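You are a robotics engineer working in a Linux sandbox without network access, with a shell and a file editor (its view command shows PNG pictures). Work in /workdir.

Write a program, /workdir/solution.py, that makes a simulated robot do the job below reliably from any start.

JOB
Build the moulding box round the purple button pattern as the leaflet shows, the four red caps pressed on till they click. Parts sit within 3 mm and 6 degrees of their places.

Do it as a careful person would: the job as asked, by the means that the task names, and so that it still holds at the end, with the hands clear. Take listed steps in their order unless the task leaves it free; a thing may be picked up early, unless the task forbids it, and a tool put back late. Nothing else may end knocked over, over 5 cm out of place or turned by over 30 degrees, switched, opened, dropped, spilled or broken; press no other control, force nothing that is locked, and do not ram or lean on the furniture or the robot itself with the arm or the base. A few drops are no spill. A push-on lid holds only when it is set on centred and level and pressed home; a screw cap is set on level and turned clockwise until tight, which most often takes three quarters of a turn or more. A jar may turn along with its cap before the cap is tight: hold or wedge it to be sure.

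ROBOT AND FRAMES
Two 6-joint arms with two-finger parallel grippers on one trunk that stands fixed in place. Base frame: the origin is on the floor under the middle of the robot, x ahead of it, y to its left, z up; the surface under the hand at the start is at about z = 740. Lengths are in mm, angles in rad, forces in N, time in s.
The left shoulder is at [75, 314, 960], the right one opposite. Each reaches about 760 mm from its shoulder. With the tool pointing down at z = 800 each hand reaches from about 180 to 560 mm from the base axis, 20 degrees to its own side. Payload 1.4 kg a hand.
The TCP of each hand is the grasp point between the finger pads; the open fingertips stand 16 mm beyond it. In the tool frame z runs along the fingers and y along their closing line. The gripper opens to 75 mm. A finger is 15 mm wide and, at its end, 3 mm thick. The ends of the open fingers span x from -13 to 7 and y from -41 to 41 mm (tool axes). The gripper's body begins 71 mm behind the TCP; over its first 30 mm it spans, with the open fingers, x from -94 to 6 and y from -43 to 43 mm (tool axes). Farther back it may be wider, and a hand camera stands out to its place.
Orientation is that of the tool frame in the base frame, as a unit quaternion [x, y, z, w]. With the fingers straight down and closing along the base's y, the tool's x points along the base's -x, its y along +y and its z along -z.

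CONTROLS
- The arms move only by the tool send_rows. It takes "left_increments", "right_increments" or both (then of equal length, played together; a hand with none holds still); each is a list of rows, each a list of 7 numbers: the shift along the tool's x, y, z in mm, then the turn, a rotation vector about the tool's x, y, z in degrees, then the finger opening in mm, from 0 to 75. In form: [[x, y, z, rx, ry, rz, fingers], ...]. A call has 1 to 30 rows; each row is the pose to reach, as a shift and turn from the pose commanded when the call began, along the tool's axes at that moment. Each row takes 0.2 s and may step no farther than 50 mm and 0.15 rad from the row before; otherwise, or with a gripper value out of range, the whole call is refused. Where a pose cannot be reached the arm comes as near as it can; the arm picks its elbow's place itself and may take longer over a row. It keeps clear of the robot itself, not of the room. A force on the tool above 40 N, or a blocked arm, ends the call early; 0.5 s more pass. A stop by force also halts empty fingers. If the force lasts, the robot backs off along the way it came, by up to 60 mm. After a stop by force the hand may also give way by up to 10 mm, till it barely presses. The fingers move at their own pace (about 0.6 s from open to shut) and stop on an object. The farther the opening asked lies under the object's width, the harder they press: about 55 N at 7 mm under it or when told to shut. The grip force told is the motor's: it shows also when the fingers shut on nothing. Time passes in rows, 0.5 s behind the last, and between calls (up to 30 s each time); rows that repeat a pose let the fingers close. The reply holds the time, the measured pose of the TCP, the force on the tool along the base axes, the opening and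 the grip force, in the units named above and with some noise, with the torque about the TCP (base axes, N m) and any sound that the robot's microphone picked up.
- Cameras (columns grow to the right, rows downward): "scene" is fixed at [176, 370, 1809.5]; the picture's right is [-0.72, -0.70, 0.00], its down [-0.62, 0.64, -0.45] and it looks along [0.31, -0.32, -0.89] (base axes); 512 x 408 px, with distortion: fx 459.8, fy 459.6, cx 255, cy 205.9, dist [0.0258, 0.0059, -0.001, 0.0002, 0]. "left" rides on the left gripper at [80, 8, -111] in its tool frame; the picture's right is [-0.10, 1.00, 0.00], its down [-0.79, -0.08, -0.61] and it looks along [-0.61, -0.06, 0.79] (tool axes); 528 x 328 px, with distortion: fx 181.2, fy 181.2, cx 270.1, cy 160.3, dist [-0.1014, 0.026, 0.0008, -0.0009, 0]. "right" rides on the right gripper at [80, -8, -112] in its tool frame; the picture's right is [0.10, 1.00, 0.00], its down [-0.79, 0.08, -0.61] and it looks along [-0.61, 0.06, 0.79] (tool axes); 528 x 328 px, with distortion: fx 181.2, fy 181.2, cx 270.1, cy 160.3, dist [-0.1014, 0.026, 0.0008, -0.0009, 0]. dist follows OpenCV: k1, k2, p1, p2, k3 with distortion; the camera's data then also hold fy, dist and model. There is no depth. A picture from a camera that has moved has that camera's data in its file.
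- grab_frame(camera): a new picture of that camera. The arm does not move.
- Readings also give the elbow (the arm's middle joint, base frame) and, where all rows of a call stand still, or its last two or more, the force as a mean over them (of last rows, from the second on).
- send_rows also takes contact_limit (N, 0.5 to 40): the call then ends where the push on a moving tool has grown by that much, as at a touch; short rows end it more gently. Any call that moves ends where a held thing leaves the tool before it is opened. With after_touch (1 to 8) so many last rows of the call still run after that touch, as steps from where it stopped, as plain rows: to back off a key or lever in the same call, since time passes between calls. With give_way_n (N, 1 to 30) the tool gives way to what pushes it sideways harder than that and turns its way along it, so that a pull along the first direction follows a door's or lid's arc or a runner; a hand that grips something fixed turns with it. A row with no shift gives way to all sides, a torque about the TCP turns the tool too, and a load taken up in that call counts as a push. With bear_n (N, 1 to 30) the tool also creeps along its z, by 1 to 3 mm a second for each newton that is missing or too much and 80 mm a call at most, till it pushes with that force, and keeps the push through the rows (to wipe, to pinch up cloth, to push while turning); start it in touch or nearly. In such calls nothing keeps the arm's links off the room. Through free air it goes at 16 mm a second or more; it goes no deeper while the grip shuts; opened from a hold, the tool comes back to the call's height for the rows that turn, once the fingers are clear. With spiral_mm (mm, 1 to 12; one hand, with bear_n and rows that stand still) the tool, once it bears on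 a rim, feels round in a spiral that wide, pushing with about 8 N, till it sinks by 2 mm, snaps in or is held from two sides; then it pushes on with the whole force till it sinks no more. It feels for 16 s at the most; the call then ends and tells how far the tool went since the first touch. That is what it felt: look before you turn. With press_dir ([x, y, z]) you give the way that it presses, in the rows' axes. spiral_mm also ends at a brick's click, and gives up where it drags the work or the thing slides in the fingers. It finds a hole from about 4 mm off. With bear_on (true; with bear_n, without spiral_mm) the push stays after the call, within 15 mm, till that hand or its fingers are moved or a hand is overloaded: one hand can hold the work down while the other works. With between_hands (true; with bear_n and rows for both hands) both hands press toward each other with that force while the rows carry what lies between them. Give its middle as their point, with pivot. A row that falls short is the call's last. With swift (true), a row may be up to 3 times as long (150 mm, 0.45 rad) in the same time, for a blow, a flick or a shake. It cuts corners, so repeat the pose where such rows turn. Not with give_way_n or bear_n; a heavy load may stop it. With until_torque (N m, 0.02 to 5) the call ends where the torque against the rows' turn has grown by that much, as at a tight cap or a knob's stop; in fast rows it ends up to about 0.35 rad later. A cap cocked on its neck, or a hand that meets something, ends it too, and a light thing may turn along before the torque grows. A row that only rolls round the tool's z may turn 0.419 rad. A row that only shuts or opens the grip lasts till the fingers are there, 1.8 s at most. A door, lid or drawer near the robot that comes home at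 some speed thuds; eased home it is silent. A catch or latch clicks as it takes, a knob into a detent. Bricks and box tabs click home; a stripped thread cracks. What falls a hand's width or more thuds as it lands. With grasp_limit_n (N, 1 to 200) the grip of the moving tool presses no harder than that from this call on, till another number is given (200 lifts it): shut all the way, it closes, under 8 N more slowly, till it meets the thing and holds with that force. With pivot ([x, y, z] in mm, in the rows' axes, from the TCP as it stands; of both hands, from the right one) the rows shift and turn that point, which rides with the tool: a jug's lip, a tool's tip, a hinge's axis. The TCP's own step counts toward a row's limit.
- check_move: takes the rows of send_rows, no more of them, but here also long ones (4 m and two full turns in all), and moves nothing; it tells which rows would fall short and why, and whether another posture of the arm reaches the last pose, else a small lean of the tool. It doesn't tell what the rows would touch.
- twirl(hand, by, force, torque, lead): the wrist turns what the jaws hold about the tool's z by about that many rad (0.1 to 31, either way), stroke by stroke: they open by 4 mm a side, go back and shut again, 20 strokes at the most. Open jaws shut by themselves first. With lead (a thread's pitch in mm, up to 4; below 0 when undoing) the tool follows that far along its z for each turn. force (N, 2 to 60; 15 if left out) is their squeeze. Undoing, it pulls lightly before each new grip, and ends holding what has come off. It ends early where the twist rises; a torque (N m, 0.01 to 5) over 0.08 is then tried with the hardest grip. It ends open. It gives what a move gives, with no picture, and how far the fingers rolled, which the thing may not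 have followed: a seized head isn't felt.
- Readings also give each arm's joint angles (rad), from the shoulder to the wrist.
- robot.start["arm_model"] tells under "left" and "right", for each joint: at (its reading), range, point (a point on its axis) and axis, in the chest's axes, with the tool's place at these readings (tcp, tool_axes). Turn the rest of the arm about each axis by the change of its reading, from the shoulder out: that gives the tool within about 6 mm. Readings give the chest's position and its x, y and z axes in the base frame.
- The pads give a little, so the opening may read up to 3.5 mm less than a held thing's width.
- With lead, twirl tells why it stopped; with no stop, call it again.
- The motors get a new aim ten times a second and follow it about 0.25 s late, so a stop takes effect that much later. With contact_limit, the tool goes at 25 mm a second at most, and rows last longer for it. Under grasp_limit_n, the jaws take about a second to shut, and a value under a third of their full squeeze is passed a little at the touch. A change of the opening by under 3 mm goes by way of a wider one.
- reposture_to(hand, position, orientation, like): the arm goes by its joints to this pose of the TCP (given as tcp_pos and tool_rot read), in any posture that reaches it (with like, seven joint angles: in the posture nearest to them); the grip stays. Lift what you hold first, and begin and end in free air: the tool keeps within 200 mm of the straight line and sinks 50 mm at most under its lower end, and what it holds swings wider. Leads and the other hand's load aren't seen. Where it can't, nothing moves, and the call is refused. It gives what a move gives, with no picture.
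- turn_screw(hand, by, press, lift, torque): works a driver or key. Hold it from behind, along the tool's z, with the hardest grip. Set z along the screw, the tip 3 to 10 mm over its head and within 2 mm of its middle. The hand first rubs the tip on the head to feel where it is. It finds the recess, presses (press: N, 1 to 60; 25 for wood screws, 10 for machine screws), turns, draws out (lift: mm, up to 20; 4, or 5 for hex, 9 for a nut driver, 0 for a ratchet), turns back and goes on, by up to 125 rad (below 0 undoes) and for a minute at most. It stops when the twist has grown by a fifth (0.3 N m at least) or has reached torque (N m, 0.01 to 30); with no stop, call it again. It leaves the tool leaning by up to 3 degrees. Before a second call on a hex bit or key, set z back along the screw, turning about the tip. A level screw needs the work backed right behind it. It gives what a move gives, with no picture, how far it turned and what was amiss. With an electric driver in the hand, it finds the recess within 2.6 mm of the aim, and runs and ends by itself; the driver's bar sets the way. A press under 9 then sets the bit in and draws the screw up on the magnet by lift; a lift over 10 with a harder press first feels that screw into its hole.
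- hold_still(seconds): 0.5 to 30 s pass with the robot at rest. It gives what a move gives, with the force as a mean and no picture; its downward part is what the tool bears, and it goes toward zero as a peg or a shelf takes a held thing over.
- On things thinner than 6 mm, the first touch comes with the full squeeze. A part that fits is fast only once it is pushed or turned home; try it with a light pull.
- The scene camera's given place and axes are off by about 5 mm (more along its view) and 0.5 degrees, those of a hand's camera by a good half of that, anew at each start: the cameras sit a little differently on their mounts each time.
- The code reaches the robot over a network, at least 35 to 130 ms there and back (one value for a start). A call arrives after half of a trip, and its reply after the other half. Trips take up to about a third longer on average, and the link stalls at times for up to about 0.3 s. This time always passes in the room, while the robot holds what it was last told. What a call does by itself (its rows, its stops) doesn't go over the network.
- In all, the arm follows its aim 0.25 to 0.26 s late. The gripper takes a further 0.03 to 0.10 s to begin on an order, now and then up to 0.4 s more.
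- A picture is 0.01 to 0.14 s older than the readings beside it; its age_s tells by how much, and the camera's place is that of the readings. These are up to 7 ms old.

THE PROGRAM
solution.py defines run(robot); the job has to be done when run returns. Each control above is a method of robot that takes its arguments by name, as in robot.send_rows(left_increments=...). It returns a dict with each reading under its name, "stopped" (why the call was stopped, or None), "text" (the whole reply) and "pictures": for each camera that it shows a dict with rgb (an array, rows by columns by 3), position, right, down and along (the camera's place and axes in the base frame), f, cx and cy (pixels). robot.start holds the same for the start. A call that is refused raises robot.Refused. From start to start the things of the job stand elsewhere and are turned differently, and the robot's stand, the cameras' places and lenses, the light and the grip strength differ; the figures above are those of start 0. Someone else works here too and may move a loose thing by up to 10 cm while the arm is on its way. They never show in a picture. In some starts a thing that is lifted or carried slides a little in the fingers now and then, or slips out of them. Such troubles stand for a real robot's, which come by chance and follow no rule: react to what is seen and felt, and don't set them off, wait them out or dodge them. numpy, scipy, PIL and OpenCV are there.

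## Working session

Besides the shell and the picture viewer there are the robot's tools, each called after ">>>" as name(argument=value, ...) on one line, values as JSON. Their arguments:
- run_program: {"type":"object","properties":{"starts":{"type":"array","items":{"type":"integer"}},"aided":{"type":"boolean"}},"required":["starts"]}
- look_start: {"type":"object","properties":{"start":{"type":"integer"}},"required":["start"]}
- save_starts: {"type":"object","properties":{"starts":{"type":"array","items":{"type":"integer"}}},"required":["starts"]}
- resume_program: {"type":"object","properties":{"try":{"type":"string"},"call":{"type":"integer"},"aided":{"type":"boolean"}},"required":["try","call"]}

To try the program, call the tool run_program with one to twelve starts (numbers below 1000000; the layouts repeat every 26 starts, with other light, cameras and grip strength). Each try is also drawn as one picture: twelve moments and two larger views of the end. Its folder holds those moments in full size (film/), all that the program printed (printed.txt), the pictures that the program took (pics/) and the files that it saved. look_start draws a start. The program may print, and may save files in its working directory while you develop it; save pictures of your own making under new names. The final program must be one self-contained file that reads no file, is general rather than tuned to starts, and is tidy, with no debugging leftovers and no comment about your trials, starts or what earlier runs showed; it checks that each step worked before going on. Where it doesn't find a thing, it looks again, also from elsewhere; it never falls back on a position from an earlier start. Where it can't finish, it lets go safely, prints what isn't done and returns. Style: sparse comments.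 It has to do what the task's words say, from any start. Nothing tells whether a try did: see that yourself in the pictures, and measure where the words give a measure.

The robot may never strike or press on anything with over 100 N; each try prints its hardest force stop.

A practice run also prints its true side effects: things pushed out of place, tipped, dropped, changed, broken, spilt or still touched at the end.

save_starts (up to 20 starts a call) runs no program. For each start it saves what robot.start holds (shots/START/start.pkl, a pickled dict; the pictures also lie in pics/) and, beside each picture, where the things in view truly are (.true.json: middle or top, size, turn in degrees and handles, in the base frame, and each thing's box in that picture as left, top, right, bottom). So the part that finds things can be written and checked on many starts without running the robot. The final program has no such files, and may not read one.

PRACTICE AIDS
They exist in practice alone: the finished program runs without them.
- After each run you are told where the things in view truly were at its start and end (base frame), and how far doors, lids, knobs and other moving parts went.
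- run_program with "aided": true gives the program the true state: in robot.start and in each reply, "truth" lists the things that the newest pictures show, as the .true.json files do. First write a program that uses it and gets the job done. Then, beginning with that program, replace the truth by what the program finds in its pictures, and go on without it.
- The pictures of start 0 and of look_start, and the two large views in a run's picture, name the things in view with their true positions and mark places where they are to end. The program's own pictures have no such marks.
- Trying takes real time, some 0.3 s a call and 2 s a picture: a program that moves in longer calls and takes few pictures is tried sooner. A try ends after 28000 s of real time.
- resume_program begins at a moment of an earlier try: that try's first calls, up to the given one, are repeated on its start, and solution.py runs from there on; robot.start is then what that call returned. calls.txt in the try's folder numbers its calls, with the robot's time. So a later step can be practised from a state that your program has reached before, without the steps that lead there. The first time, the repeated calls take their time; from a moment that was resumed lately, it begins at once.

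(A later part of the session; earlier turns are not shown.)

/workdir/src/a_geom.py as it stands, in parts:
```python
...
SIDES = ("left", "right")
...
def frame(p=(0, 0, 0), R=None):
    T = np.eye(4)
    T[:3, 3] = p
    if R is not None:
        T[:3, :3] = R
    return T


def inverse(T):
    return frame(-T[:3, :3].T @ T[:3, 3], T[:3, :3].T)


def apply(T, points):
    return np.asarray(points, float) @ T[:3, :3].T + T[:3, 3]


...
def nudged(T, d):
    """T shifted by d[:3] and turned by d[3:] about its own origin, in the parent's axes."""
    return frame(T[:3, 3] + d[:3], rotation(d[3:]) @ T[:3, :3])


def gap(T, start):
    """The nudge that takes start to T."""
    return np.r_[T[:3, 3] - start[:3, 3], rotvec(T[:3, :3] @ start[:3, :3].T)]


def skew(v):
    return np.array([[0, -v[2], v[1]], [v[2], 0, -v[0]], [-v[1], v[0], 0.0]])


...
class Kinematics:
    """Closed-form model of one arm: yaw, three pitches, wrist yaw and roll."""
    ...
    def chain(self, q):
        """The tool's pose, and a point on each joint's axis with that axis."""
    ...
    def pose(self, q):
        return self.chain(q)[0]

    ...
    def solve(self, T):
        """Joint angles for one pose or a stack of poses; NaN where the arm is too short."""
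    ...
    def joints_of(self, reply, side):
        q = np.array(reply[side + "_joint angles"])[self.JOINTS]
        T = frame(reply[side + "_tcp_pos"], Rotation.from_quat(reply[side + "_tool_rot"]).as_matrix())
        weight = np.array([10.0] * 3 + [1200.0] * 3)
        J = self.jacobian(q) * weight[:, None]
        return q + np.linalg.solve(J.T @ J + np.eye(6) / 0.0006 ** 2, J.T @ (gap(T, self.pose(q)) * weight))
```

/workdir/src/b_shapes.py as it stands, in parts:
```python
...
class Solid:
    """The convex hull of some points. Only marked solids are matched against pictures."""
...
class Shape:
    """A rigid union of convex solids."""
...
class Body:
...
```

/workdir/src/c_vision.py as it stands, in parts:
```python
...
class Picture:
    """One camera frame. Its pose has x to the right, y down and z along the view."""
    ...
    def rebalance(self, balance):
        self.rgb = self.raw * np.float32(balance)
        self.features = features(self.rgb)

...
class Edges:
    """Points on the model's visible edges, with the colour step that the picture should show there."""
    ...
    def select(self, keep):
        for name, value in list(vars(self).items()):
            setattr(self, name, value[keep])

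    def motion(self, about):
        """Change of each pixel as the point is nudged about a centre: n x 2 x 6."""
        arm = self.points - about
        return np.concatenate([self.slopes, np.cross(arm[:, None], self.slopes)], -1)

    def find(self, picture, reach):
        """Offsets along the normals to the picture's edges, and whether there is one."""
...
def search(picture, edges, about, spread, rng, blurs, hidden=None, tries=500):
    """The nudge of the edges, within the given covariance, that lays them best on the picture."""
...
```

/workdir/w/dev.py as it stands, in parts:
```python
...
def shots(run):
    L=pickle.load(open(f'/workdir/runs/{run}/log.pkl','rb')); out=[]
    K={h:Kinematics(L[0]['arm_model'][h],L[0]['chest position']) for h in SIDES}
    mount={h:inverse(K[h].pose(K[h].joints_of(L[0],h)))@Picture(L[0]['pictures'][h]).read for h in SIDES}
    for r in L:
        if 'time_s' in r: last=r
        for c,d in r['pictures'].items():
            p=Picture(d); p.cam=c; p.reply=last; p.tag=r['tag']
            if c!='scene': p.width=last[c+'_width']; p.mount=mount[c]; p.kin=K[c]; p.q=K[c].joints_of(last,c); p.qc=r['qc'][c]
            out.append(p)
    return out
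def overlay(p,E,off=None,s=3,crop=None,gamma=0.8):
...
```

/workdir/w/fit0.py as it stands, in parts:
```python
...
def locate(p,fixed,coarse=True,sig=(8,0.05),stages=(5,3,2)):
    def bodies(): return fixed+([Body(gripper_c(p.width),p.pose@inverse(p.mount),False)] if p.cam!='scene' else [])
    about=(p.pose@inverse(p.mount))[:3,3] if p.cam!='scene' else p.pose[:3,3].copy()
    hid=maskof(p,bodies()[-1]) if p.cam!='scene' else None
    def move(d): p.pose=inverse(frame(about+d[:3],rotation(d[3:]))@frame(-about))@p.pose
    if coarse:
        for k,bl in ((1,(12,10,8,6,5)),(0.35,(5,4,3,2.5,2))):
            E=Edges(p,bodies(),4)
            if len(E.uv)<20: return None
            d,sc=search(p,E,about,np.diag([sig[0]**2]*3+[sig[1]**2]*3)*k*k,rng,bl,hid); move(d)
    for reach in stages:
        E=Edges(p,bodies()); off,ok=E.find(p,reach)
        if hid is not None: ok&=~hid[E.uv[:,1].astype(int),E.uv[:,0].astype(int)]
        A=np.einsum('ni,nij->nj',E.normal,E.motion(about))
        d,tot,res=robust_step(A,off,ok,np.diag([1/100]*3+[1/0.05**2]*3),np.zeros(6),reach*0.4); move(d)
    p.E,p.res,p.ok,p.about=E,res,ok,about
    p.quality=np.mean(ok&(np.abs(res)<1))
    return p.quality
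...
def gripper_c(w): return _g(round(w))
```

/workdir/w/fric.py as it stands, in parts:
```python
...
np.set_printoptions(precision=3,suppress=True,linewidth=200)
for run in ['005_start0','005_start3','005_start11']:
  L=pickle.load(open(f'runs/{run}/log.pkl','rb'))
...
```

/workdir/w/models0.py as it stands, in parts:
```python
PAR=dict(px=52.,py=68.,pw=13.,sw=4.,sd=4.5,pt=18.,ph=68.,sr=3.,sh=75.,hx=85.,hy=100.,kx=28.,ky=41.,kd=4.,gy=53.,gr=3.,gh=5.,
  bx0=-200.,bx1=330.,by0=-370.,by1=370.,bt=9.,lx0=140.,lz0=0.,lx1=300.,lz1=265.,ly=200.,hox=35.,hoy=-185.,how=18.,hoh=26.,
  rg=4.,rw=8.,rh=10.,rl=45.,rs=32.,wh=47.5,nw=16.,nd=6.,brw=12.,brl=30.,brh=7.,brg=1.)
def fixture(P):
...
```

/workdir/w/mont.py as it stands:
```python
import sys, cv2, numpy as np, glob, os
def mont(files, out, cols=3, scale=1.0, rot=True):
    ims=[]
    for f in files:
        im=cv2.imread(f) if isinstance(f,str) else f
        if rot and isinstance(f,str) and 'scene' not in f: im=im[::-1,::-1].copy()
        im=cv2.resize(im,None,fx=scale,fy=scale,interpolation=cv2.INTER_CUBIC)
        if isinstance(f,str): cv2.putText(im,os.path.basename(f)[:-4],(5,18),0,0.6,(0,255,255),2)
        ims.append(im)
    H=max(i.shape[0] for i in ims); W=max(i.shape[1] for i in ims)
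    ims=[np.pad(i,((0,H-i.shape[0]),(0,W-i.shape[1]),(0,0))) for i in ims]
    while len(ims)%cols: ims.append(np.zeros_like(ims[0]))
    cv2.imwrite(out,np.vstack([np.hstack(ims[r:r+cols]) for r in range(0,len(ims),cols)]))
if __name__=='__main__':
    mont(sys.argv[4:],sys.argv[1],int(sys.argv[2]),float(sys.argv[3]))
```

View /workdir/w/a.png

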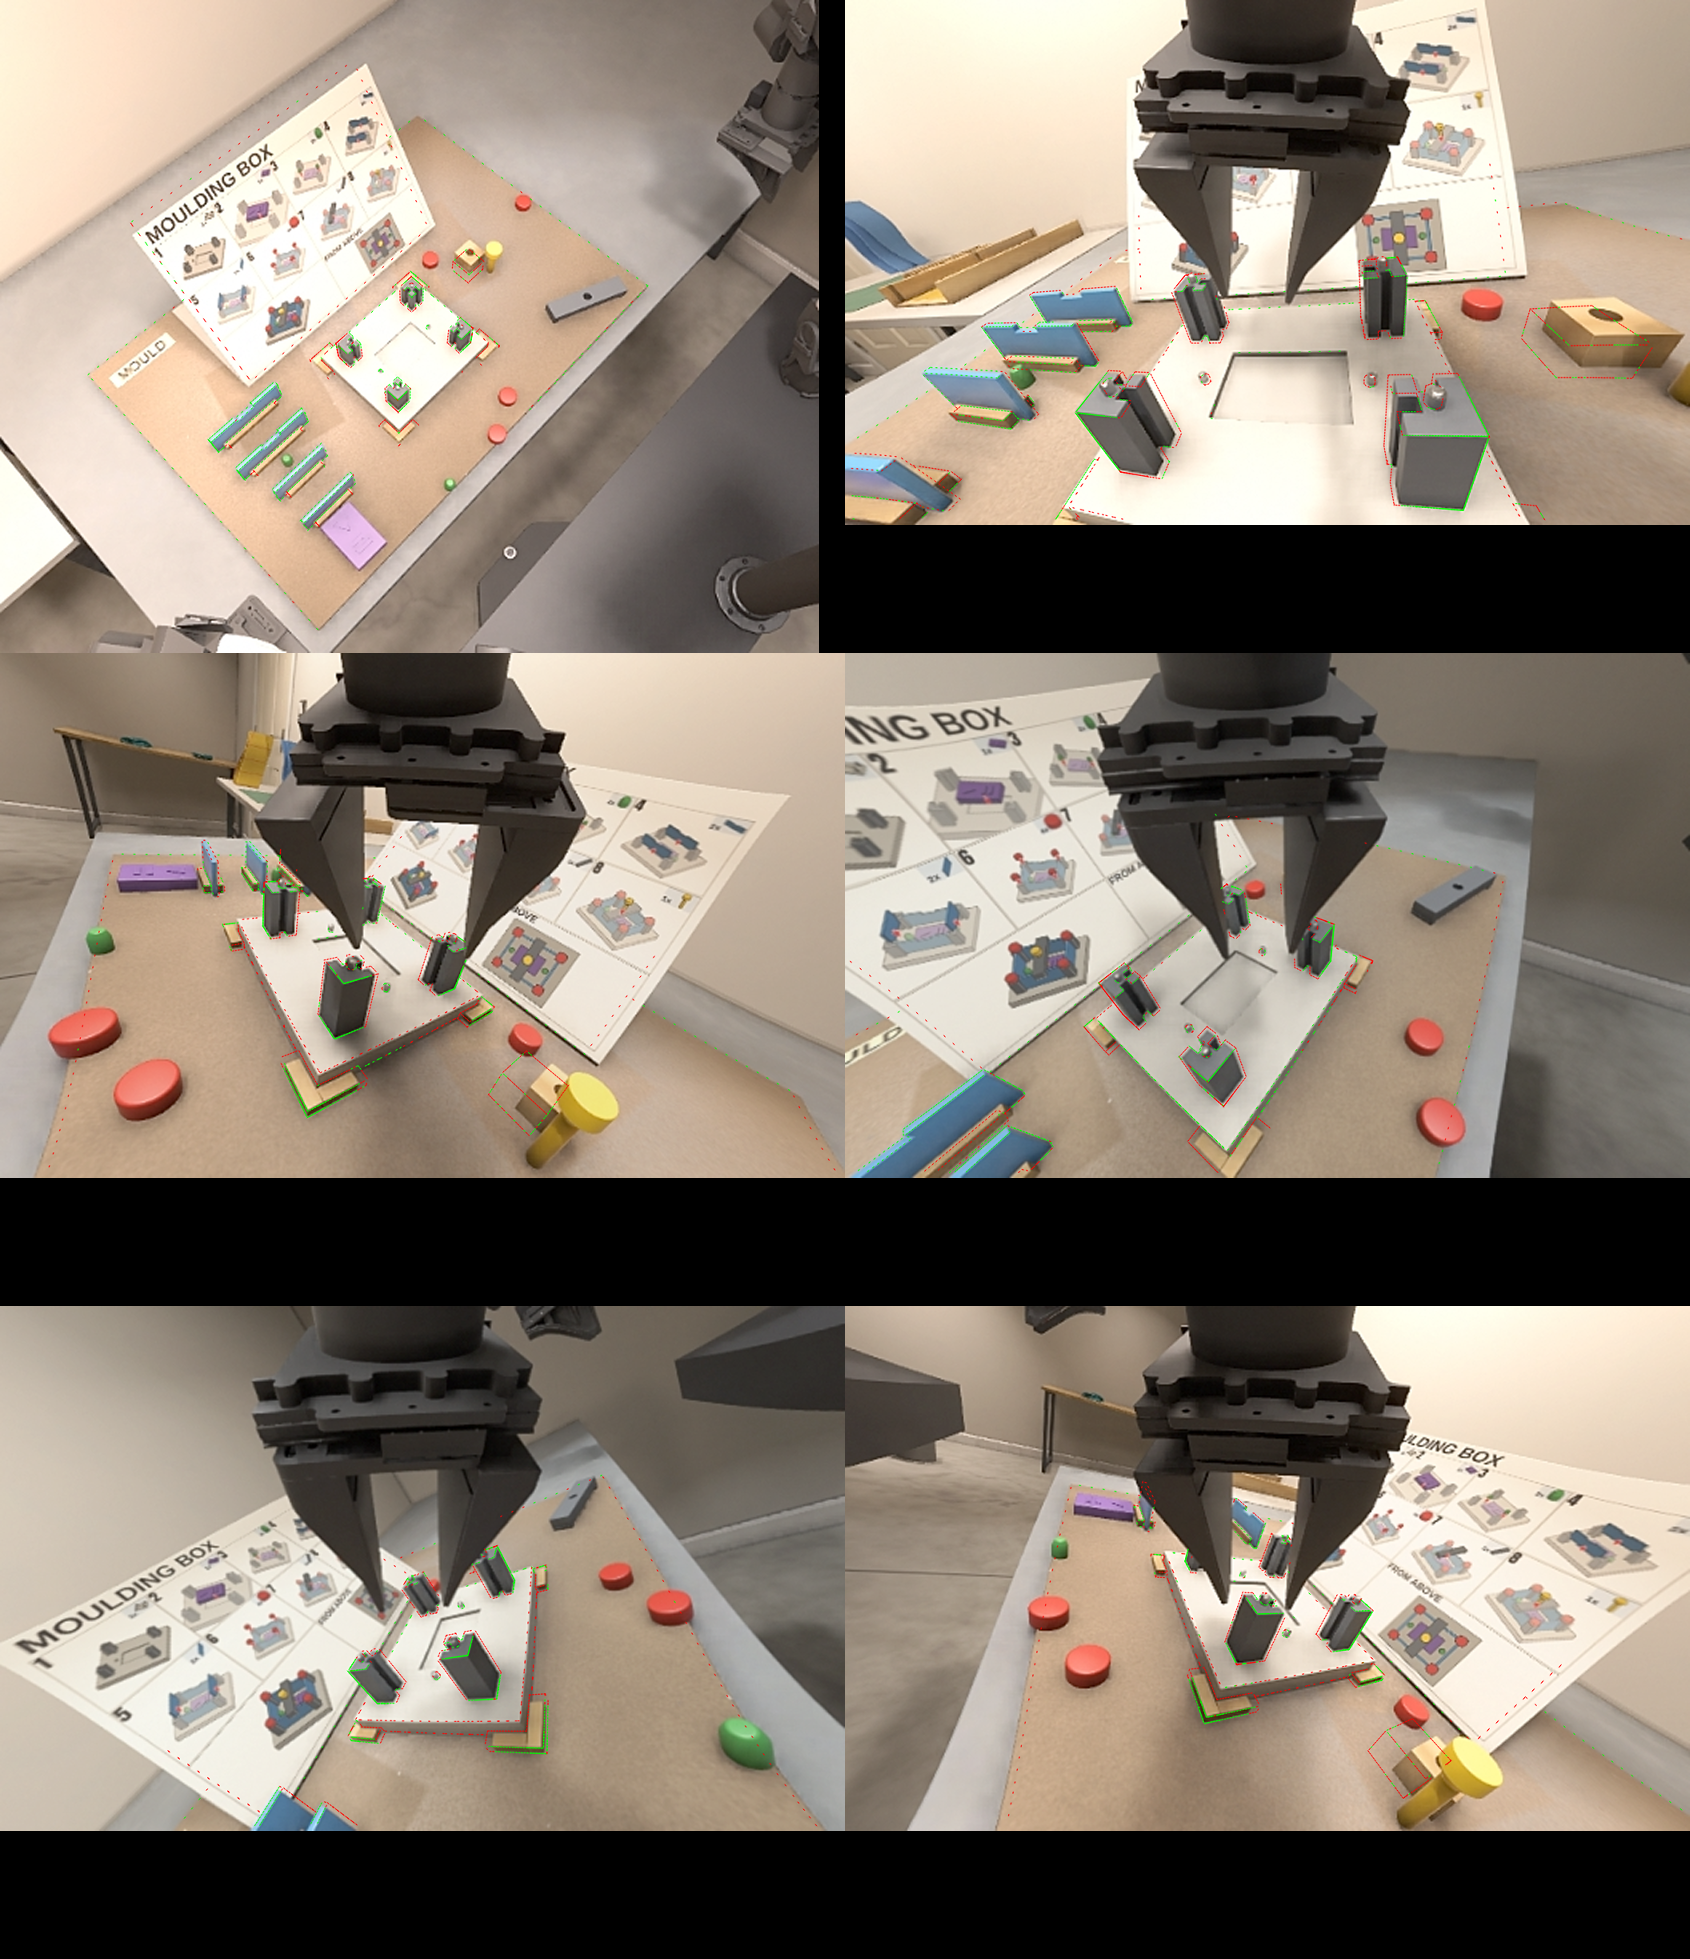

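```bash
cd /workdir && cat > w/ba.py <<'EOF'
def displacement(points, solid, S0, S1):
    out=np.zeros_like(points)
    for k in np.unique(solid):
        a,b=S0.solids[k],S1.solids[k]
        if a.corners.shape==b.corners.shape and np.abs(np.sort(a.corners,0)-np.sort(b.corners,0)).max()<1e-9: continue
        m=solid==k; P=points[m]; e=b.ends; d=e[:,1]-e[:,0]
        t=np.clip(((P[:,None]-e[:,0])*d).sum(-1)/(d*d).sum(1),0,1)
        C=e[:,0]+t[...,None]*d-P[:,None]
        out[m]=C[np.arange(len(P)),(C**2).sum(-1).argmin(1)]
    return out
EOF
cat > w/t.py <<'EOF'
exec(open('w/dev.py').read()); exec(open('w/models0.py').read()); exec(open('w/fit0.py').read()); exec(open('w/ba.py').read())
PAR.update(pw=12,hoy=-195,hox=38,ly=210,lx1=305,lz1=255)
S=[]
for run,B in (('005_start0',[515,30,749]),('005_start3',[515,-70,749]),('005_start11',[465,-20,749])):
    for i,p in enumerate(shots(run)):
        if p.cam!='scene' and i>3 and i%4==0: p.B=frame(B); p.run=run; S.append(p)
F=fixture(PAR)
for p in S: locate(p,[Body(F,p.B)])
print(np.array([p.quality for p in S]))
names=list(PAR); cams=sorted(set((p.run,p.cam) for p in S)); bias=np.zeros(len(cams))
for it,reach in enumerate((7,5,4,3,2,2,2,2)):
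    F=fixture(PAR); FP=[fixture({**PAR,n:PAR[n]+0.01}) for n in names]
    H=np.eye(len(names)+len(cams))*0.05; g=np.zeros(len(H))
    for n,v in (('hx',85),('hy',100)): i=names.index(n); H[i,i]+=3000; g[i]+=3000*(v-PAR[n])
    for p in S:
        locate(p,[Body(F,p.B)],False,stages=(min(reach,3),))
        if p.quality<0.35: continue
        E=Edges(p,[Body(F,p.B),Body(gripper_c(p.width),p.pose@inverse(p.mount),False)]); off,ok=E.find(p,reach)
        loc=apply(inverse(p.B),E.points); ns=np.einsum('ni,nij->nj',E.normal,E.slopes)
        A=np.zeros((len(off),len(H)))
        for i,Fp in enumerate(FP): A[:,i]=(ns*displacement(loc,E.solid,F,Fp)).sum(1)/0.01
        c=cams.index((p.run,p.cam)); A[:,len(names)+c]=np.tanh(E.step[:,0]*2); off=off-A[:,len(names)+c]*bias[c]
        C=np.einsum('ni,nij->nj',E.normal,E.motion(p.about)); w=ok/(1+(off/(reach*0.35))**2)**(1 if it<4 else 2)
        CW=C.T*w; M=np.linalg.inv(CW@C+1e-6*np.eye(6)); AW=A.T*w
        H+=AW@A-(AW@C)@M@(CW@A); g+=AW@off-(AW@C)@M@(CW@off)
    d=np.linalg.solve(H,g)
    for n,v in zip(names,d): PAR[n]+=v
    bias+=d[len(names):]
    print(it,'q %.2f'%np.median([p.quality for p in S]),bias)
print({k:round(float(v),2) for k,v in PAR.items()})
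pickle.dump(PAR,open('w/par.pkl','wb'))
print(np.array([p.quality for p in S]))
mont([overlay(p,p.E,p.res,s=2) for p in (S[1],S[12],S[25],S[36])],'w/a.png',2,0.8)
EOF
time python3 w/t.py
```

```text
[0.73 0.57 0.67 0.57 0.54 0.74 0.66 0.67 0.61 0.68 0.68 0.74 0.69 0.66 0.65 0.73 0.7  0.74 0.8  0.65 0.75 0.69 0.66 0.59 0.74 0.61 0.77 0.66 0.57 0.67 0.65 0.67 0.71 0.67 0.6  0.73 0.67 0.66 0.65
 0.62 0.7  0.66 0.63 0.77 0.55 0.64 0.77 0.64 0.55 0.62 0.62 0.58 0.63 0.57 0.57 0.65 0.63 0.61 0.72 0.69]
0 q 0.66 [-0.16 -0.15 -0.32 -0.32 -0.23 -0.2 ]
1 q 0.83 [-0.13 -0.14 -0.34 -0.31 -0.22 -0.18]
2 q 0.86 [-0.13 -0.13 -0.35 -0.31 -0.22 -0.18]
3 q 0.86 [-0.13 -0.13 -0.34 -0.3  -0.22 -0.17]
4 q 0.86 [-0.13 -0.12 -0.35 -0.3  -0.22 -0.16]
5 q 0.86 [-0.13 -0.12 -0.35 -0.29 -0.21 -0.16]
6 q 0.86 [-0.13 -0.12 -0.35 -0.29 -0.21 -0.16]
7 q 0.86 [-0.13 -0.12 -0.35 -0.29 -0.21 -0.16]
{'px': 52.03, 'py': 68.11, 'pw': 11.88, 'sw': 3.52, 'sd': 4.97, 'pt': 19.82, 'ph': 67.69, 'sr': 2.82, 'sh': 72.64, 'hx': 84.97, 'hy': 99.95, 'kx': 28.65, 'ky': 40.44, 'kd': 0.26, 'gy': 53.56, 'gr': 3.08, 'gh': 6.92, 'bx0': -199.73, 'bx1': 328.32, 'by0': -368.65, 'by1': 369.32, 'bt': 10.31, 'lx0': 132.82, 'lz0': 5.6, 'lx1': 283.14, 'lz1': 268.44, 'ly': 209.94, 'hox': 44.79, 'hoy': -199.96, 'how': 17.93, 'hoh': 25.78, 'rg': 3.85, 'rw': 7.64, 'rh': 11.59, 'rl': 49.91, 'rs': 34.69, 'wh': 46.88, 'nw': 16.15, 'nd': 6.46, 'brw': 9.67, 'brl': 24.95, 'brh': 7.54, 'brg': 0.85}
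[0.91 0.8  0.82 0.82 0.81 0.92 0.79 0.94 0.82 0.87 0.9  0.91 0.83 0.85 0.88 0.93 0.94 0.93 0.97 0.96 0.88 0.86 0.9  0.85 0.94 0.84 0.95 0.89 0.84 0.92 0.85 0.86 0.85 0.92 0.86 0.86 0.88 0.93 0.87
 0.88 0.87 0.81 0.86 0.9  0.77 0.86 0.92 0.82 0.83 0.9  0.82 0.83 0.78 0.74 0.81 0.83 0.85 0.86 0.84 0.88]
real	3m32.475s
user	5m20.159s
sys	0m4.285s
```

View /workdir/w/a.png

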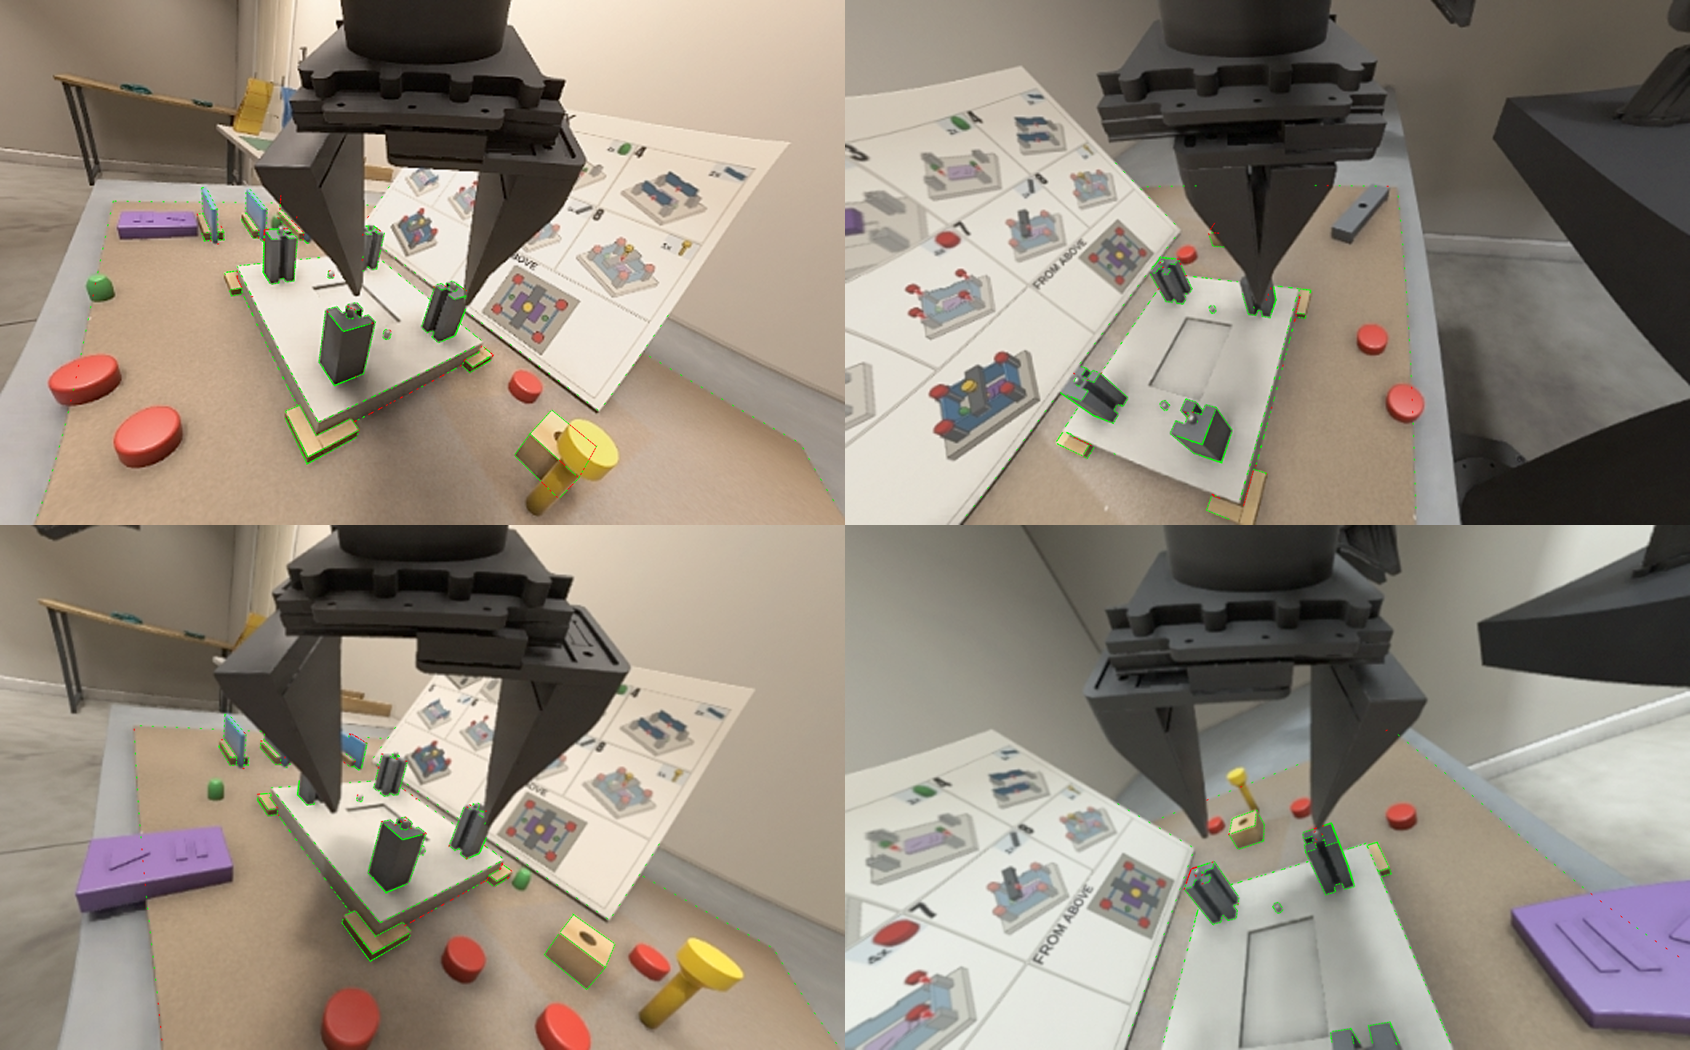

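```bash
cd /workdir && cat > w/t.py <<'EOF'
import os; os.environ['OMP_NUM_THREADS']='1'; os.environ['OPENBLAS_NUM_THREADS']='1'
exec(open('w/dev.py').read()); exec(open('w/models0.py').read()); exec(open('w/fit0.py').read())
cv2.setNumThreads(1)
PAR.update(px=52,py=68,pw=12,sw=3.6,sd=5,pt=20,ph=68,sr=3,sh=75,kx=27.6,ky=40.6,kd=4,gy=54,gh=7,lx0=133,lz0=5.6,lx1=283,lz1=268,ly=210,hox=45,hoy=-200,rh=12,rl=50,rs=35,wh=47,nw=16,nd=6.5,brw=10,brl=25,brh=8)
F=fixture(PAR)
def job(a):
    run,B,cam=a; out=[]; corr=None; prevq=None
    for i,p in enumerate(shots(run)):
        if p.cam!=cam or i<3: continue
        if corr is not None: p.pose=p.read@corr
        q=locate(p,[Body(F,frame(B))],sig=(8,0.05) if corr is None else (4,0.02))
        if q>0.7: corr=inverse(p.read)@p.pose
        out.append(dict(q=p.q,qc=p.qc,read=p.read,pose=p.pose,quality=q,kin=p.kin.__dict__,mount=p.mount,i=i))
    return out
from multiprocessing import Pool
J=[(r,B,c) for r,B in (('005_start0',[515,30,749]),('005_start3',[515,-70,749]),('005_start11',[465,-20,749])) for c in SIDES]
with Pool(2) as P: R=P.map(job,J)
pickle.dump((J,R),open('w/located.pkl','wb'))
for r in R: print(np.sort([d['quality'] for d in r])[[0,1,2,20]])
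EOF
time python3 w/t.py
cat > w/t2.py <<'EOF'
exec(open('w/dev.py').read())
J,R=pickle.load(open('w/located.pkl','rb'))
def rows(K,d,feat):
    T,P,A=K.chain(d['q']); cam=d['read'][:3,3]
    Jq=np.vstack([np.cross(A,cam-P).T,A.T])
    def rigid(o,Rm): return np.block([[Rm,-skew(cam-o)@Rm],[np.zeros((3,3)),Rm]])
    cols={'off':Jq,'mount':rigid(T[:3,3],T[:3,:3]),'base':rigid(K.base,np.eye(3))}
    coms=[(P[1]+P[2])/2,(P[2]+P[3])/2,(P[3]+P[4])/2,P[4]+60*T[:3,2]]; m=[1.2,0.9,0.4,0.8]
    tau=np.array([sum(mm*9.81e-3*np.cross(c-P[j],-Z)@A[j] for k,(c,mm) in enumerate(zip(coms,m)) if k>=min(j-1,3)) for j in range(6)])
    cols['flex']=(Jq*tau)[:,1:]*0.2
    cols['play']=(Jq*np.tanh(tau/0.05))[:,1:]
    cols['lag']=Jq*np.tanh((d['qc']-d['q'])/[.003,.01,.01,.01,.007,.007])
    cols['gain']=Jq*d['q']; cols['sin']=np.hstack([Jq*np.sin(d['q']),Jq*np.cos(d['q'])])
    return np.hstack([cols[f] for f in feat]),cols
W=np.array([1,1,1,300,300,300.])
for feat in (['mount'],['mount','base'],['mount','base','off'],['mount','base','off','flex'],['mount','base','off','flex','lag'],['mount','base','off','flex','play'],['mount','base','off','flex','gain'],['mount','base','off','flex','gain','lag','play']):
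    print(feat)
    for j,r in zip(J,R):
        r=[d for d in r if d['quality']>0.7]; K=Kinematics.__new__(Kinematics); K.__dict__.update(r[0]['kin'])
        A=np.array([rows(K,d,feat)[0] for d in r]); y=np.array([gap(d['pose'],d['read']) for d in r])
        sig=np.concatenate([[5]*3+[0.03]*3 if f in('mount','base') else [0.02]*rows(K,r[0],feat)[1][f].shape[1] for f in feat])
        Aw=(A*W[:,None]).reshape(-1,A.shape[2])/0.5; x=np.linalg.solve(Aw.T@Aw+np.diag(1/sig**2),Aw.T@(y*W).ravel()/0.5)
        res=y-A@x; print('  ',j[0],j[2][0],res.std(0)*[1,1,1,57.3,57.3,57.3], np.round(np.where(sig>1,x,x*1e3)).astype(int) if len(feat) in(4,5) else '')
EOF
python3 w/t2.py
```

```text
[0.82 0.83 0.83 0.88]
[0.12 0.73 0.76 0.87]
[0.79 0.81 0.82 0.87]
[0.81 0.83 0.83 0.88]
[0.12 0.7  0.71 0.82]
[0.77 0.77 0.77 0.85]
['mount']
   005_start0 l [1.41 1.35 0.85 0.27 0.36 0.24] 
   005_start0 r [3.29 3.05 2.83 0.81 1.67 0.9 ] 
   005_start3 l [1.73 1.43 1.95 0.6  0.29 0.35] 
   005_start3 r [2.92 2.07 2.63 0.75 0.38 0.4 ] 
   005_start11 l [3.06 3.88 3.53 1.15 1.22 0.93] 
   005_start11 r [0.96 1.23 1.17 0.27 0.19 0.26] 
['mount', 'base']
   005_start0 l [0.61 1.11 0.77 0.24 0.17 0.17] 
   005_start0 r [1.63 2.13 2.8  0.42 0.49 0.3 ] 
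   005_start3 l [1.03 1.19 1.44 0.22 0.16 0.23] 
   005_start3 r [1.12 1.11 1.73 0.38 0.14 0.24] 
   005_start11 l [1.48 2.13 3.81 0.45 0.39 0.3 ] 
   005_start11 r [0.66 0.66 1.14 0.12 0.13 0.19] 
['mount', 'base', 'off']
   005_start0 l [0.47 0.98 0.55 0.12 0.14 0.17] 
   005_start0 r [1.01 1.02 1.27 0.18 0.17 0.17] 
   005_start3 l [0.67 1.06 0.78 0.13 0.16 0.19] 
   005_start3 r [0.46 0.79 0.55 0.11 0.14 0.18] 
   005_start11 l [0.7  1.07 0.9  0.16 0.18 0.21] 
   005_start11 r [0.55 0.7  0.46 0.12 0.13 0.18] 
['mount', 'base', 'off', 'flex']
   005_start0 l [0.46 0.95 0.5  0.12 0.11 0.17] [  0  -1   0  -6  -5 -33   3   0  -5   1 -22   1   0  -3  14  12  -1  15   5  -5  48  -1   0]
   005_start0 r [0.92 0.93 1.07 0.16 0.14 0.17] [  4   1  -6   1  -2  12  13   3 -12  -2 -19   1   0 -14  44  77  24   6  13 -66  75  -2   0]
   005_start3 l [0.67 1.05 0.78 0.12 0.13 0.19] [ -1   3  -2   1  -4   1   5  -1  -2  -2  -4   4  -2  -4   1  19 -12  -2   1   9  32  -4   0]
   005_start3 r [0.44 0.79 0.5  0.11 0.12 0.18] [  3   2   3  -1   1  54   7  -4  -2  -3  -9  -4  -2  -5  10  25 -17  25   4  -5  45  -1   0]
   005_start11 l [0.71 1.07 0.85 0.15 0.15 0.21] [  1   3  -3   1  -2   5  16  -4  -7   3 -18   3  -1  -3  11  72   1  -4   3 -10  54   0   0]
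   005_start11 r [0.53 0.68 0.42 0.1  0.11 0.18] [  3   7  -4  -6   0  47  -4  -2  -1  -2  -7  -1   0  -3   2 -14   0  25   5  -2  42   0   0]
['mount', 'base', 'off', 'flex', 'lag']
   005_start0 l [0.26 0.37 0.31 0.04 0.05 0.04] [  0  -1   0  -6  -4 -34   3   2  -2   0 -23   0   0   4   1   7  -1  15   6   9  32   1   0  -3  -2   0  -1  -2  -1]
   005_start0 r [0.77 0.54 0.92 0.12 0.13 0.07] [  4   1  -5   1  -1  13  12   2  -9  -1 -19   2   1  -7  34  71  25   6  12 -53  68   0   0  -3  -2  -1   0  -2  -1]
   005_start3 l [0.35 0.43 0.35 0.06 0.06 0.07] [ -1   2  -3   2  -3   0   4   0  -1  -1  -5   3  -2  -6  -3  17 -12  -2   5  10  28   1   0  -3  -2   0  -1  -3  -1]
   005_start3 r [0.23 0.3  0.33 0.04 0.06 0.05] [  3   2   3  -1   2  54   6  -4  -1  -2  -9  -3  -1   0   3  21 -16  25   4   4  29   0   0  -3  -2  -1  -1  -2  -1]
   005_start11 l [0.29 0.39 0.5  0.11 0.1  0.06] [  0   3  -2   1  -1   4  16  -3  -5   2 -17   1  -1  -1  -1  66   3  -4   5   6  38   0   0  -4  -2   0  -1  -3  -1]
   005_start11 r [0.31 0.32 0.27 0.05 0.06 0.06] [  3   6  -3  -6   1  48  -4  -2   1  -2  -6   1   0  -2  -3 -17   1  26   5   4  30   1   0  -3  -1  -1  -1  -2  -1]
['mount', 'base', 'off', 'flex', 'play']
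   005_start0 l [0.46 0.94 0.5  0.12 0.11 0.17] [  0  -1   0  -7  -5 -33   3   0  -5   1 -22   1   0  -2   7  15  -1  15   5  -5  50   0   0  -2   7  -3  -1   0]
   005_start0 r [0.92 0.92 1.07 0.16 0.13 0.17] [  4   1  -6   1  -3  13  13   3 -12  -2 -18   1   0  -8  23  29  24   6  13 -69  73   0   0  -8  23  49  -3   0]
   005_start3 l [0.68 1.04 0.77 0.11 0.12 0.19] [ -2   3  -2   1  -5   1   5  -1  -2  -2  -4   3  -2  -3   0   1 -12  -2   1   9  26   0   0  -3   0  21  -5   0]
   005_start3 r [0.44 0.78 0.48 0.11 0.11 0.18] [  3   2   3  -1   1  54   7  -4  -3  -3  -9  -4  -2  -3   6  16 -18  25   4  -8  41   0   0  -3   6  11  -1   0]
   005_start11 l [0.71 1.07 0.85 0.15 0.15 0.21] [  1   3  -3   1  -2   5  16  -4  -8   3 -18   3  -1  -1   6  71   1  -4   4 -12  53   1   0  -1   6   2  -1   0]
   005_start11 r [0.52 0.68 0.42 0.1  0.11 0.18] [  3   6  -4  -6   0  47  -4  -2  -1  -2  -7  -1   0  -2   1 -20   0  25   5  -3  39   0   0  -2   1   6   0   0]
['mount', 'base', 'off', 'flex', 'gain']
   005_start0 l [0.49 0.79 0.5  0.11 0.1  0.13] [  0  -1  -1  -7  -6 -33   3   1  -4  -1 -24  -4   2   2  11  19   1  15   8  -6  18  -2   0 -11  -6  -1  -5  -1  -1]
   005_start0 r [0.87 0.86 1.02 0.16 0.14 0.16] [  4   1  -5   1  -3  13  12   2  -9  -1 -19   6   3  17  11  70  10   6  -9 -35  75   1   0 -11  22   2   3   9   0]
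   005_start3 l [0.66 1.01 0.78 0.11 0.12 0.17] [ -2   3  -2   1  -5   1   4   0  -2  -4  -6   0   0  -3  -8  22 -16  -2   5  10  25  -3   0  -7  -2   3   0   3  -1]
   005_start3 r [0.46 0.75 0.51 0.1  0.11 0.15] [  3   2   3  -1   1  54   6  -4  -2  -2 -11  -2  -1   0   1  32  -6  25   5   0  12  -1   0  -7  -1   1  -4  -7  -1]
   005_start11 l [0.73 0.93 0.86 0.15 0.14 0.19] [  0   3  -3   1  -2   5  16  -4  -7   1 -19  -2   1   3  10  73  13  -4   5 -11  43   0   0 -10  -5  -1  -2  -7  -1]
   005_start11 r [0.52 0.63 0.43 0.1  0.11 0.16] [ 3  7 -4 -6  0 47 -4 -2 -1 -1 -8  2  1 -1  6 -9 12 25  8 -5 18  1  0 -6 -6 -2 -4 -8 -1]
['mount', 'base', 'off', 'flex', 'gain', 'lag', 'play']
   005_start0 l [0.26 0.37 0.32 0.04 0.05 0.04] 
   005_start0 r [0.79 0.55 0.84 0.12 0.12 0.07] 
   005_start3 l [0.34 0.44 0.35 0.06 0.05 0.07] 
   005_start3 r [0.22 0.3  0.3  0.05 0.05 0.04] 
   005_start11 l [0.29 0.4  0.48 0.11 0.1  0.05] 
   005_start11 r [0.31 0.32 0.27 0.05 0.06 0.06] 
real	2m20.184s
user	4m18.137s
sys	0m9.246s
```

```bash
cd /workdir && cat > w/t.py <<'EOF'
exec(open('w/dev.py').read())
S=shots('005_start0')
def crop(p,x0,y0,x1,y1,s):
    im=p.raw[::-1,::-1,::-1][y0:y1,x0:x1]
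    im=cv2.resize((255*(im/255)**0.5).astype(np.uint8),None,fx=s,fy=s,interpolation=cv2.INTER_CUBIC)
    return im
ims=[]
for w in (75,30,6,0):
    ps=[p for p in S[4:] if p.cam=='right' and abs(p.width-w)<1.5]
    q=ps[0]; q.raw=np.percentile([p.raw for p in ps],65,axis=0); ims.append(crop(q,130,50,400,205,3))
mont(ims,'w/a.png',2,1)
EOF
python3 w/t.py
```

```text
(no output)
```

View /workdir/w/a.png

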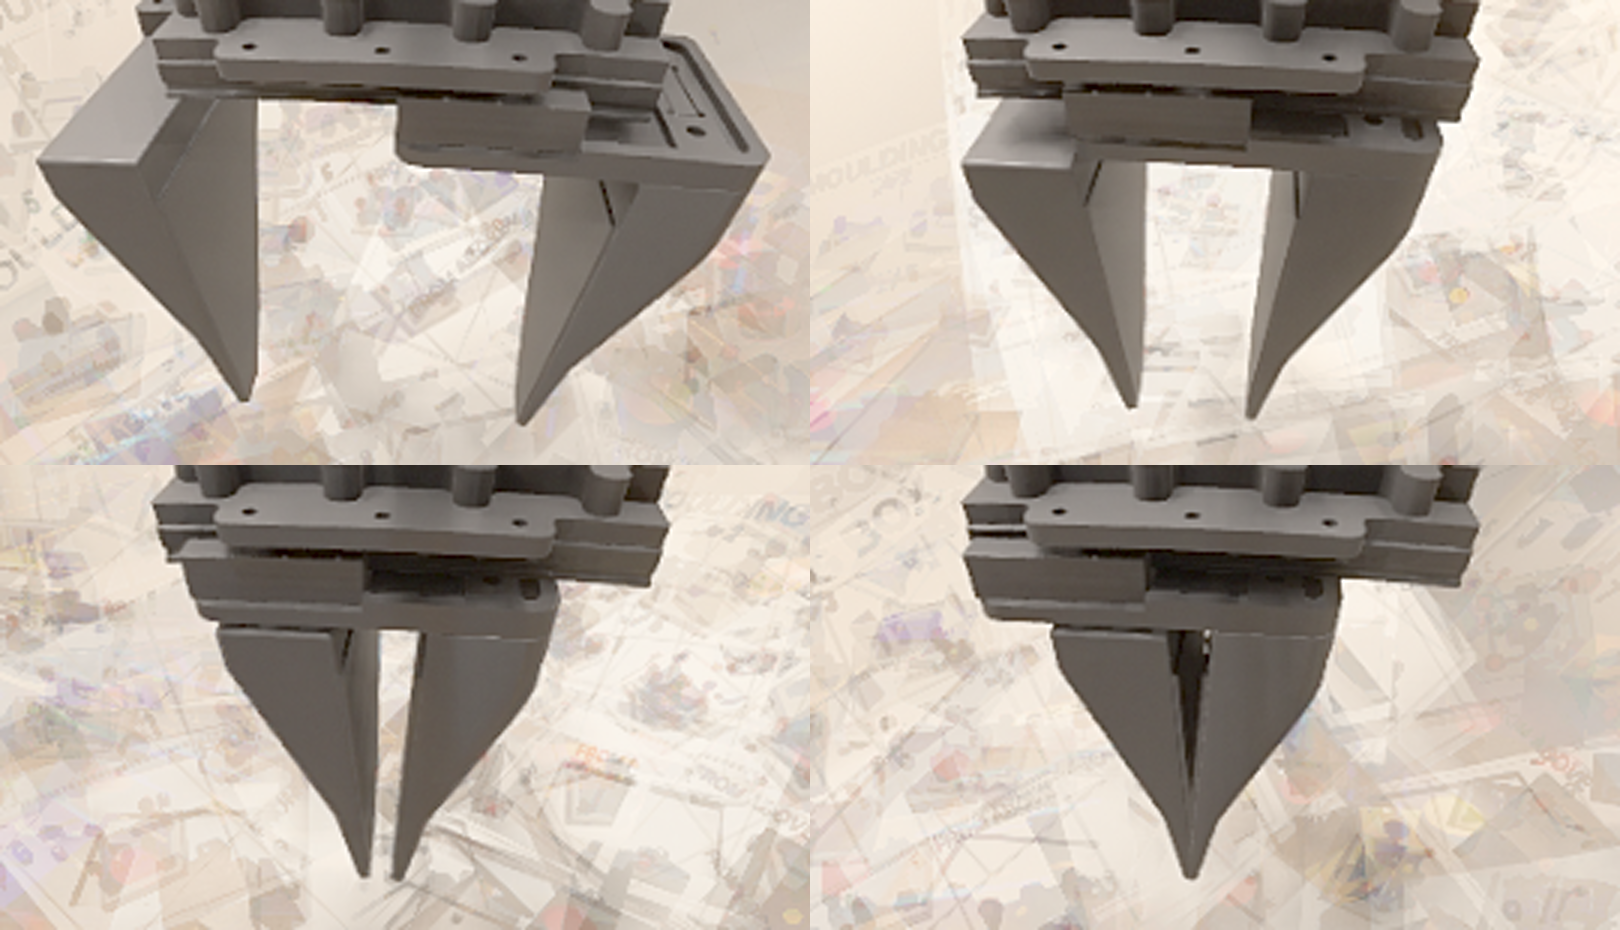

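```bash
cd /workdir && cat > w/t.py <<'EOF'
exec(open('w/dev.py').read()); exec(open('w/ba.py').read())
rng=np.random.default_rng(0)
G=dict(xf=7.,xf2=7.,zt=16.,t0=3.,z1=-3.,t1=7.,z2=-45.,t2=24.,t3=27.,xb0=-5.,xb1=-24.,xb2=-67.,gap=0.,gap2=0.)
def grip(P,w):
    g=type('P',(),P); S=[]
    def xf(z): return g.xf+(g.xf2-g.xf)*(g.zt-z)/61
    for s in (-1,1):
        def sl(z,t,xb,gp): return [(x,s*(w/2+y),z) for x,y in ((xf(z),gp),(xf(z),t),(xb,gp),(xb,t))]
        g1=g.gap+(g.gap2-g.gap)*(g.zt-g.z1)/(g.zt-g.z2)
        S.append(Solid(sl(g.zt,g.t0,g.xb0,g.gap)+sl(g.z1,g.t1,g.xb1,g1),'finger'))
        S.append(Solid(sl(g.z1,g.t1,g.xb1,g1)+sl(g.z2,g.t2,g.xb2,g.gap2),'finger'))
        S.append(Solid(sl(g.z2,g.t2,g.xb2,g.gap2)+sl(-62,g.t3,-94,g.gap2),'finger',False))
    S.append(box((-94,8),(-50,50),(-170,-62),'finger',marked=False))
    return Shape(S)
BG=Shape([box((-900,900),(-900,900),(300,310),'plate',marked=False)])
cams=[]
for run in ('005_start0','005_start3','005_start11'):
    S=shots(run)
    for c in SIDES:
        v=[]
        for w in (75,55,30,6):
            ps=[p for p in S[4:] if p.cam==c and abs(p.width-w)<2]
            q=ps[0]; q.raw=np.percentile([p.raw for p in ps],70,axis=0).astype(np.float32); q.width=np.median([p.width for p in ps]); q.rebalance((1,1,1)); v.append(q)
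        cams.append(v)
for i in range(26):
    d=pickle.load(open(f'shots/{i}/start.pkl','rb'))
    for c in SIDES:
        K=Kinematics(d['arm_model'][c],d['chest position']); p=Picture(d['pictures'][c]); p.mount=inverse(K.pose(K.joints_of(d,c)))@p.read; p.width=d[c+'_width']; cams.append([p])
FL=frame((0,0,0),np.diag([-1.,1,-1]))
def bodies(P,p): return [Body(grip(P,p.width),FL),Body(BG,FL,False)]
for v in cams:
    p=v[0]; p.pose=FL@p.mount
    for k in range(2):
        E=Edges(p,bodies(G,p),2); d,sc=search(p,E,np.zeros(3),np.diag([9]*3+[1e-5]*3)/(1+3*k),rng,(6,4,3,2),tries=200); p.pose=inverse(nudged(np.eye(4),d))@p.pose
    for q in v: q.pose=p.pose.copy()
names=list(G); G0=dict(G); prior=np.diag([1/9]*3+[1/0.004**2]*3)
for it,reach in enumerate((5,4,3,2,2,2)):
    H=np.eye(len(names))*0.2; g=np.array([0.2*(G0[n]-G[n]) for n in names]); keep=[]; cache={}
    for v in cams:
        As=[];Cs=[];os=[];ws=[]
        for p in v:
            w=round(p.width*2)/2
            if w not in cache: cache[w]=(grip(G,w),[grip({**G,n:G[n]+0.01},w) for n in names])
            F,FP=cache[w]; E=Edges(p,[Body(F,FL),Body(BG,FL,False)],2); E.select(E.outward!=0); off,ok=E.find(p,reach); p.E=E;p.res=off
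            off=off-0.2*E.outward*-1
            ns=np.einsum('ni,nij->nj',E.normal,E.slopes); loc=apply(FL,E.points)
            As.append(np.array([(ns*(displacement(loc,E.solid,F,Fp)@FL[:3,:3])).sum(1)/0.01 for Fp in FP]).T)
            Cs.append(np.einsum('ni,nij->nj',E.normal,E.motion(np.zeros(3)))); os.append(off); ws.append(ok/(1+(off/(reach*0.35))**2)**1.5)
        A,C,off,w=map(np.concatenate,(As,Cs,os,ws)); pull=gap(v[0].pose@inverse(FL@v[0].mount),np.eye(4))
        CW=C.T*w; M=np.linalg.inv(CW@C+prior); AW=A.T*w; b=CW@off+prior@pull
        H+=AW@A-(AW@C)@M@(CW@A); g+=AW@off-(AW@C)@M@b; keep.append((M,b,CW@A))
    d=np.linalg.solve(H,g)
    for n,x in zip(names,d): G[n]+=x
    for v,(M,b,CA) in zip(cams,keep):
        T=inverse(nudged(np.eye(4),M@(b-CA@d)))@v[0].pose
        for p in v: p.pose=T.copy()
    print({k:round(float(v),2) for k,v in G.items()})
D=np.array([gap(v[0].pose@inverse(FL@v[0].mount),np.eye(4)) for v in cams]); print(D[:6,:3],D.mean(0),D.std(0))
mont([overlay(p,p.E,p.res,s=3,crop=(130,50,400,205),gamma=0.5) for p in (cams[1][0],cams[1][2],cams[2][3],cams[20][0])],'w/a.png',2,1)
EOF
time python3 w/t.py
```

```text
{'xf': 6.25, 'xf2': 6.5, 'zt': 14.36, 't0': 3.61, 'z1': -7.53, 't1': 7.05, 'z2': -50.16, 't2': 24.15, 't3': 27.0, 'xb0': -5.43, 'xb1': -25.47, 'xb2': -57.61, 'gap': -0.24, 'gap2': 1.85}
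{'xf': 6.05, 'xf2': 6.0, 'zt': 14.97, 't0': 3.42, 'z1': -7.85, 't1': 6.96, 'z2': -50.35, 't2': 24.24, 't3': 27.0, 'xb0': -5.29, 'xb1': -26.72, 'xb2': -59.97, 'gap': -0.29, 'gap2': 2.28}
{'xf': 5.85, 'xf2': 5.61, 'zt': 15.15, 't0': 3.2, 'z1': -8.16, 't1': 6.9, 'z2': -50.35, 't2': 24.19, 't3': 27.0, 'xb0': -5.59, 'xb1': -27.53, 'xb2': -60.49, 'gap': -0.27, 'gap2': 2.33}
{'xf': 5.75, 'xf2': 5.43, 'zt': 15.22, 't0': 3.09, 'z1': -8.45, 't1': 6.91, 'z2': -50.17, 't2': 24.12, 't3': 27.0, 'xb0': -5.83, 'xb1': -27.91, 'xb2': -60.37, 'gap': -0.25, 'gap2': 2.29}
{'xf': 5.77, 'xf2': 5.41, 'zt': 15.19, 't0': 3.02, 'z1': -8.71, 't1': 6.93, 'z2': -50.14, 't2': 24.06, 't3': 27.0, 'xb0': -5.9, 'xb1': -28.09, 'xb2': -60.18, 'gap': -0.24, 'gap2': 2.25}
{'xf': 5.73, 'xf2': 5.4, 'zt': 15.28, 't0': 3.0, 'z1': -8.81, 't1': 6.96, 'z2': -49.99, 't2': 23.99, 't3': 27.0, 'xb0': -6.02, 'xb1': -28.26, 'xb2': -60.06, 'gap': -0.21, 'gap2': 2.23}
[[-0.26  1.05 -0.22]
 [-4.01 -0.68  2.64]
 [ 1.17  1.52  1.58]
 [-2.39 -1.47 -4.9 ]
 [-0.01  1.96 -0.29]
 [-3.02  4.18  0.89]] [ 0.01  0.56 -0.44  0.   -0.    0.  ] [2.86 2.08 2.97 0.   0.   0.  ]
real	0m38.633s
user	0m35.689s
sys	0m2.781s
```

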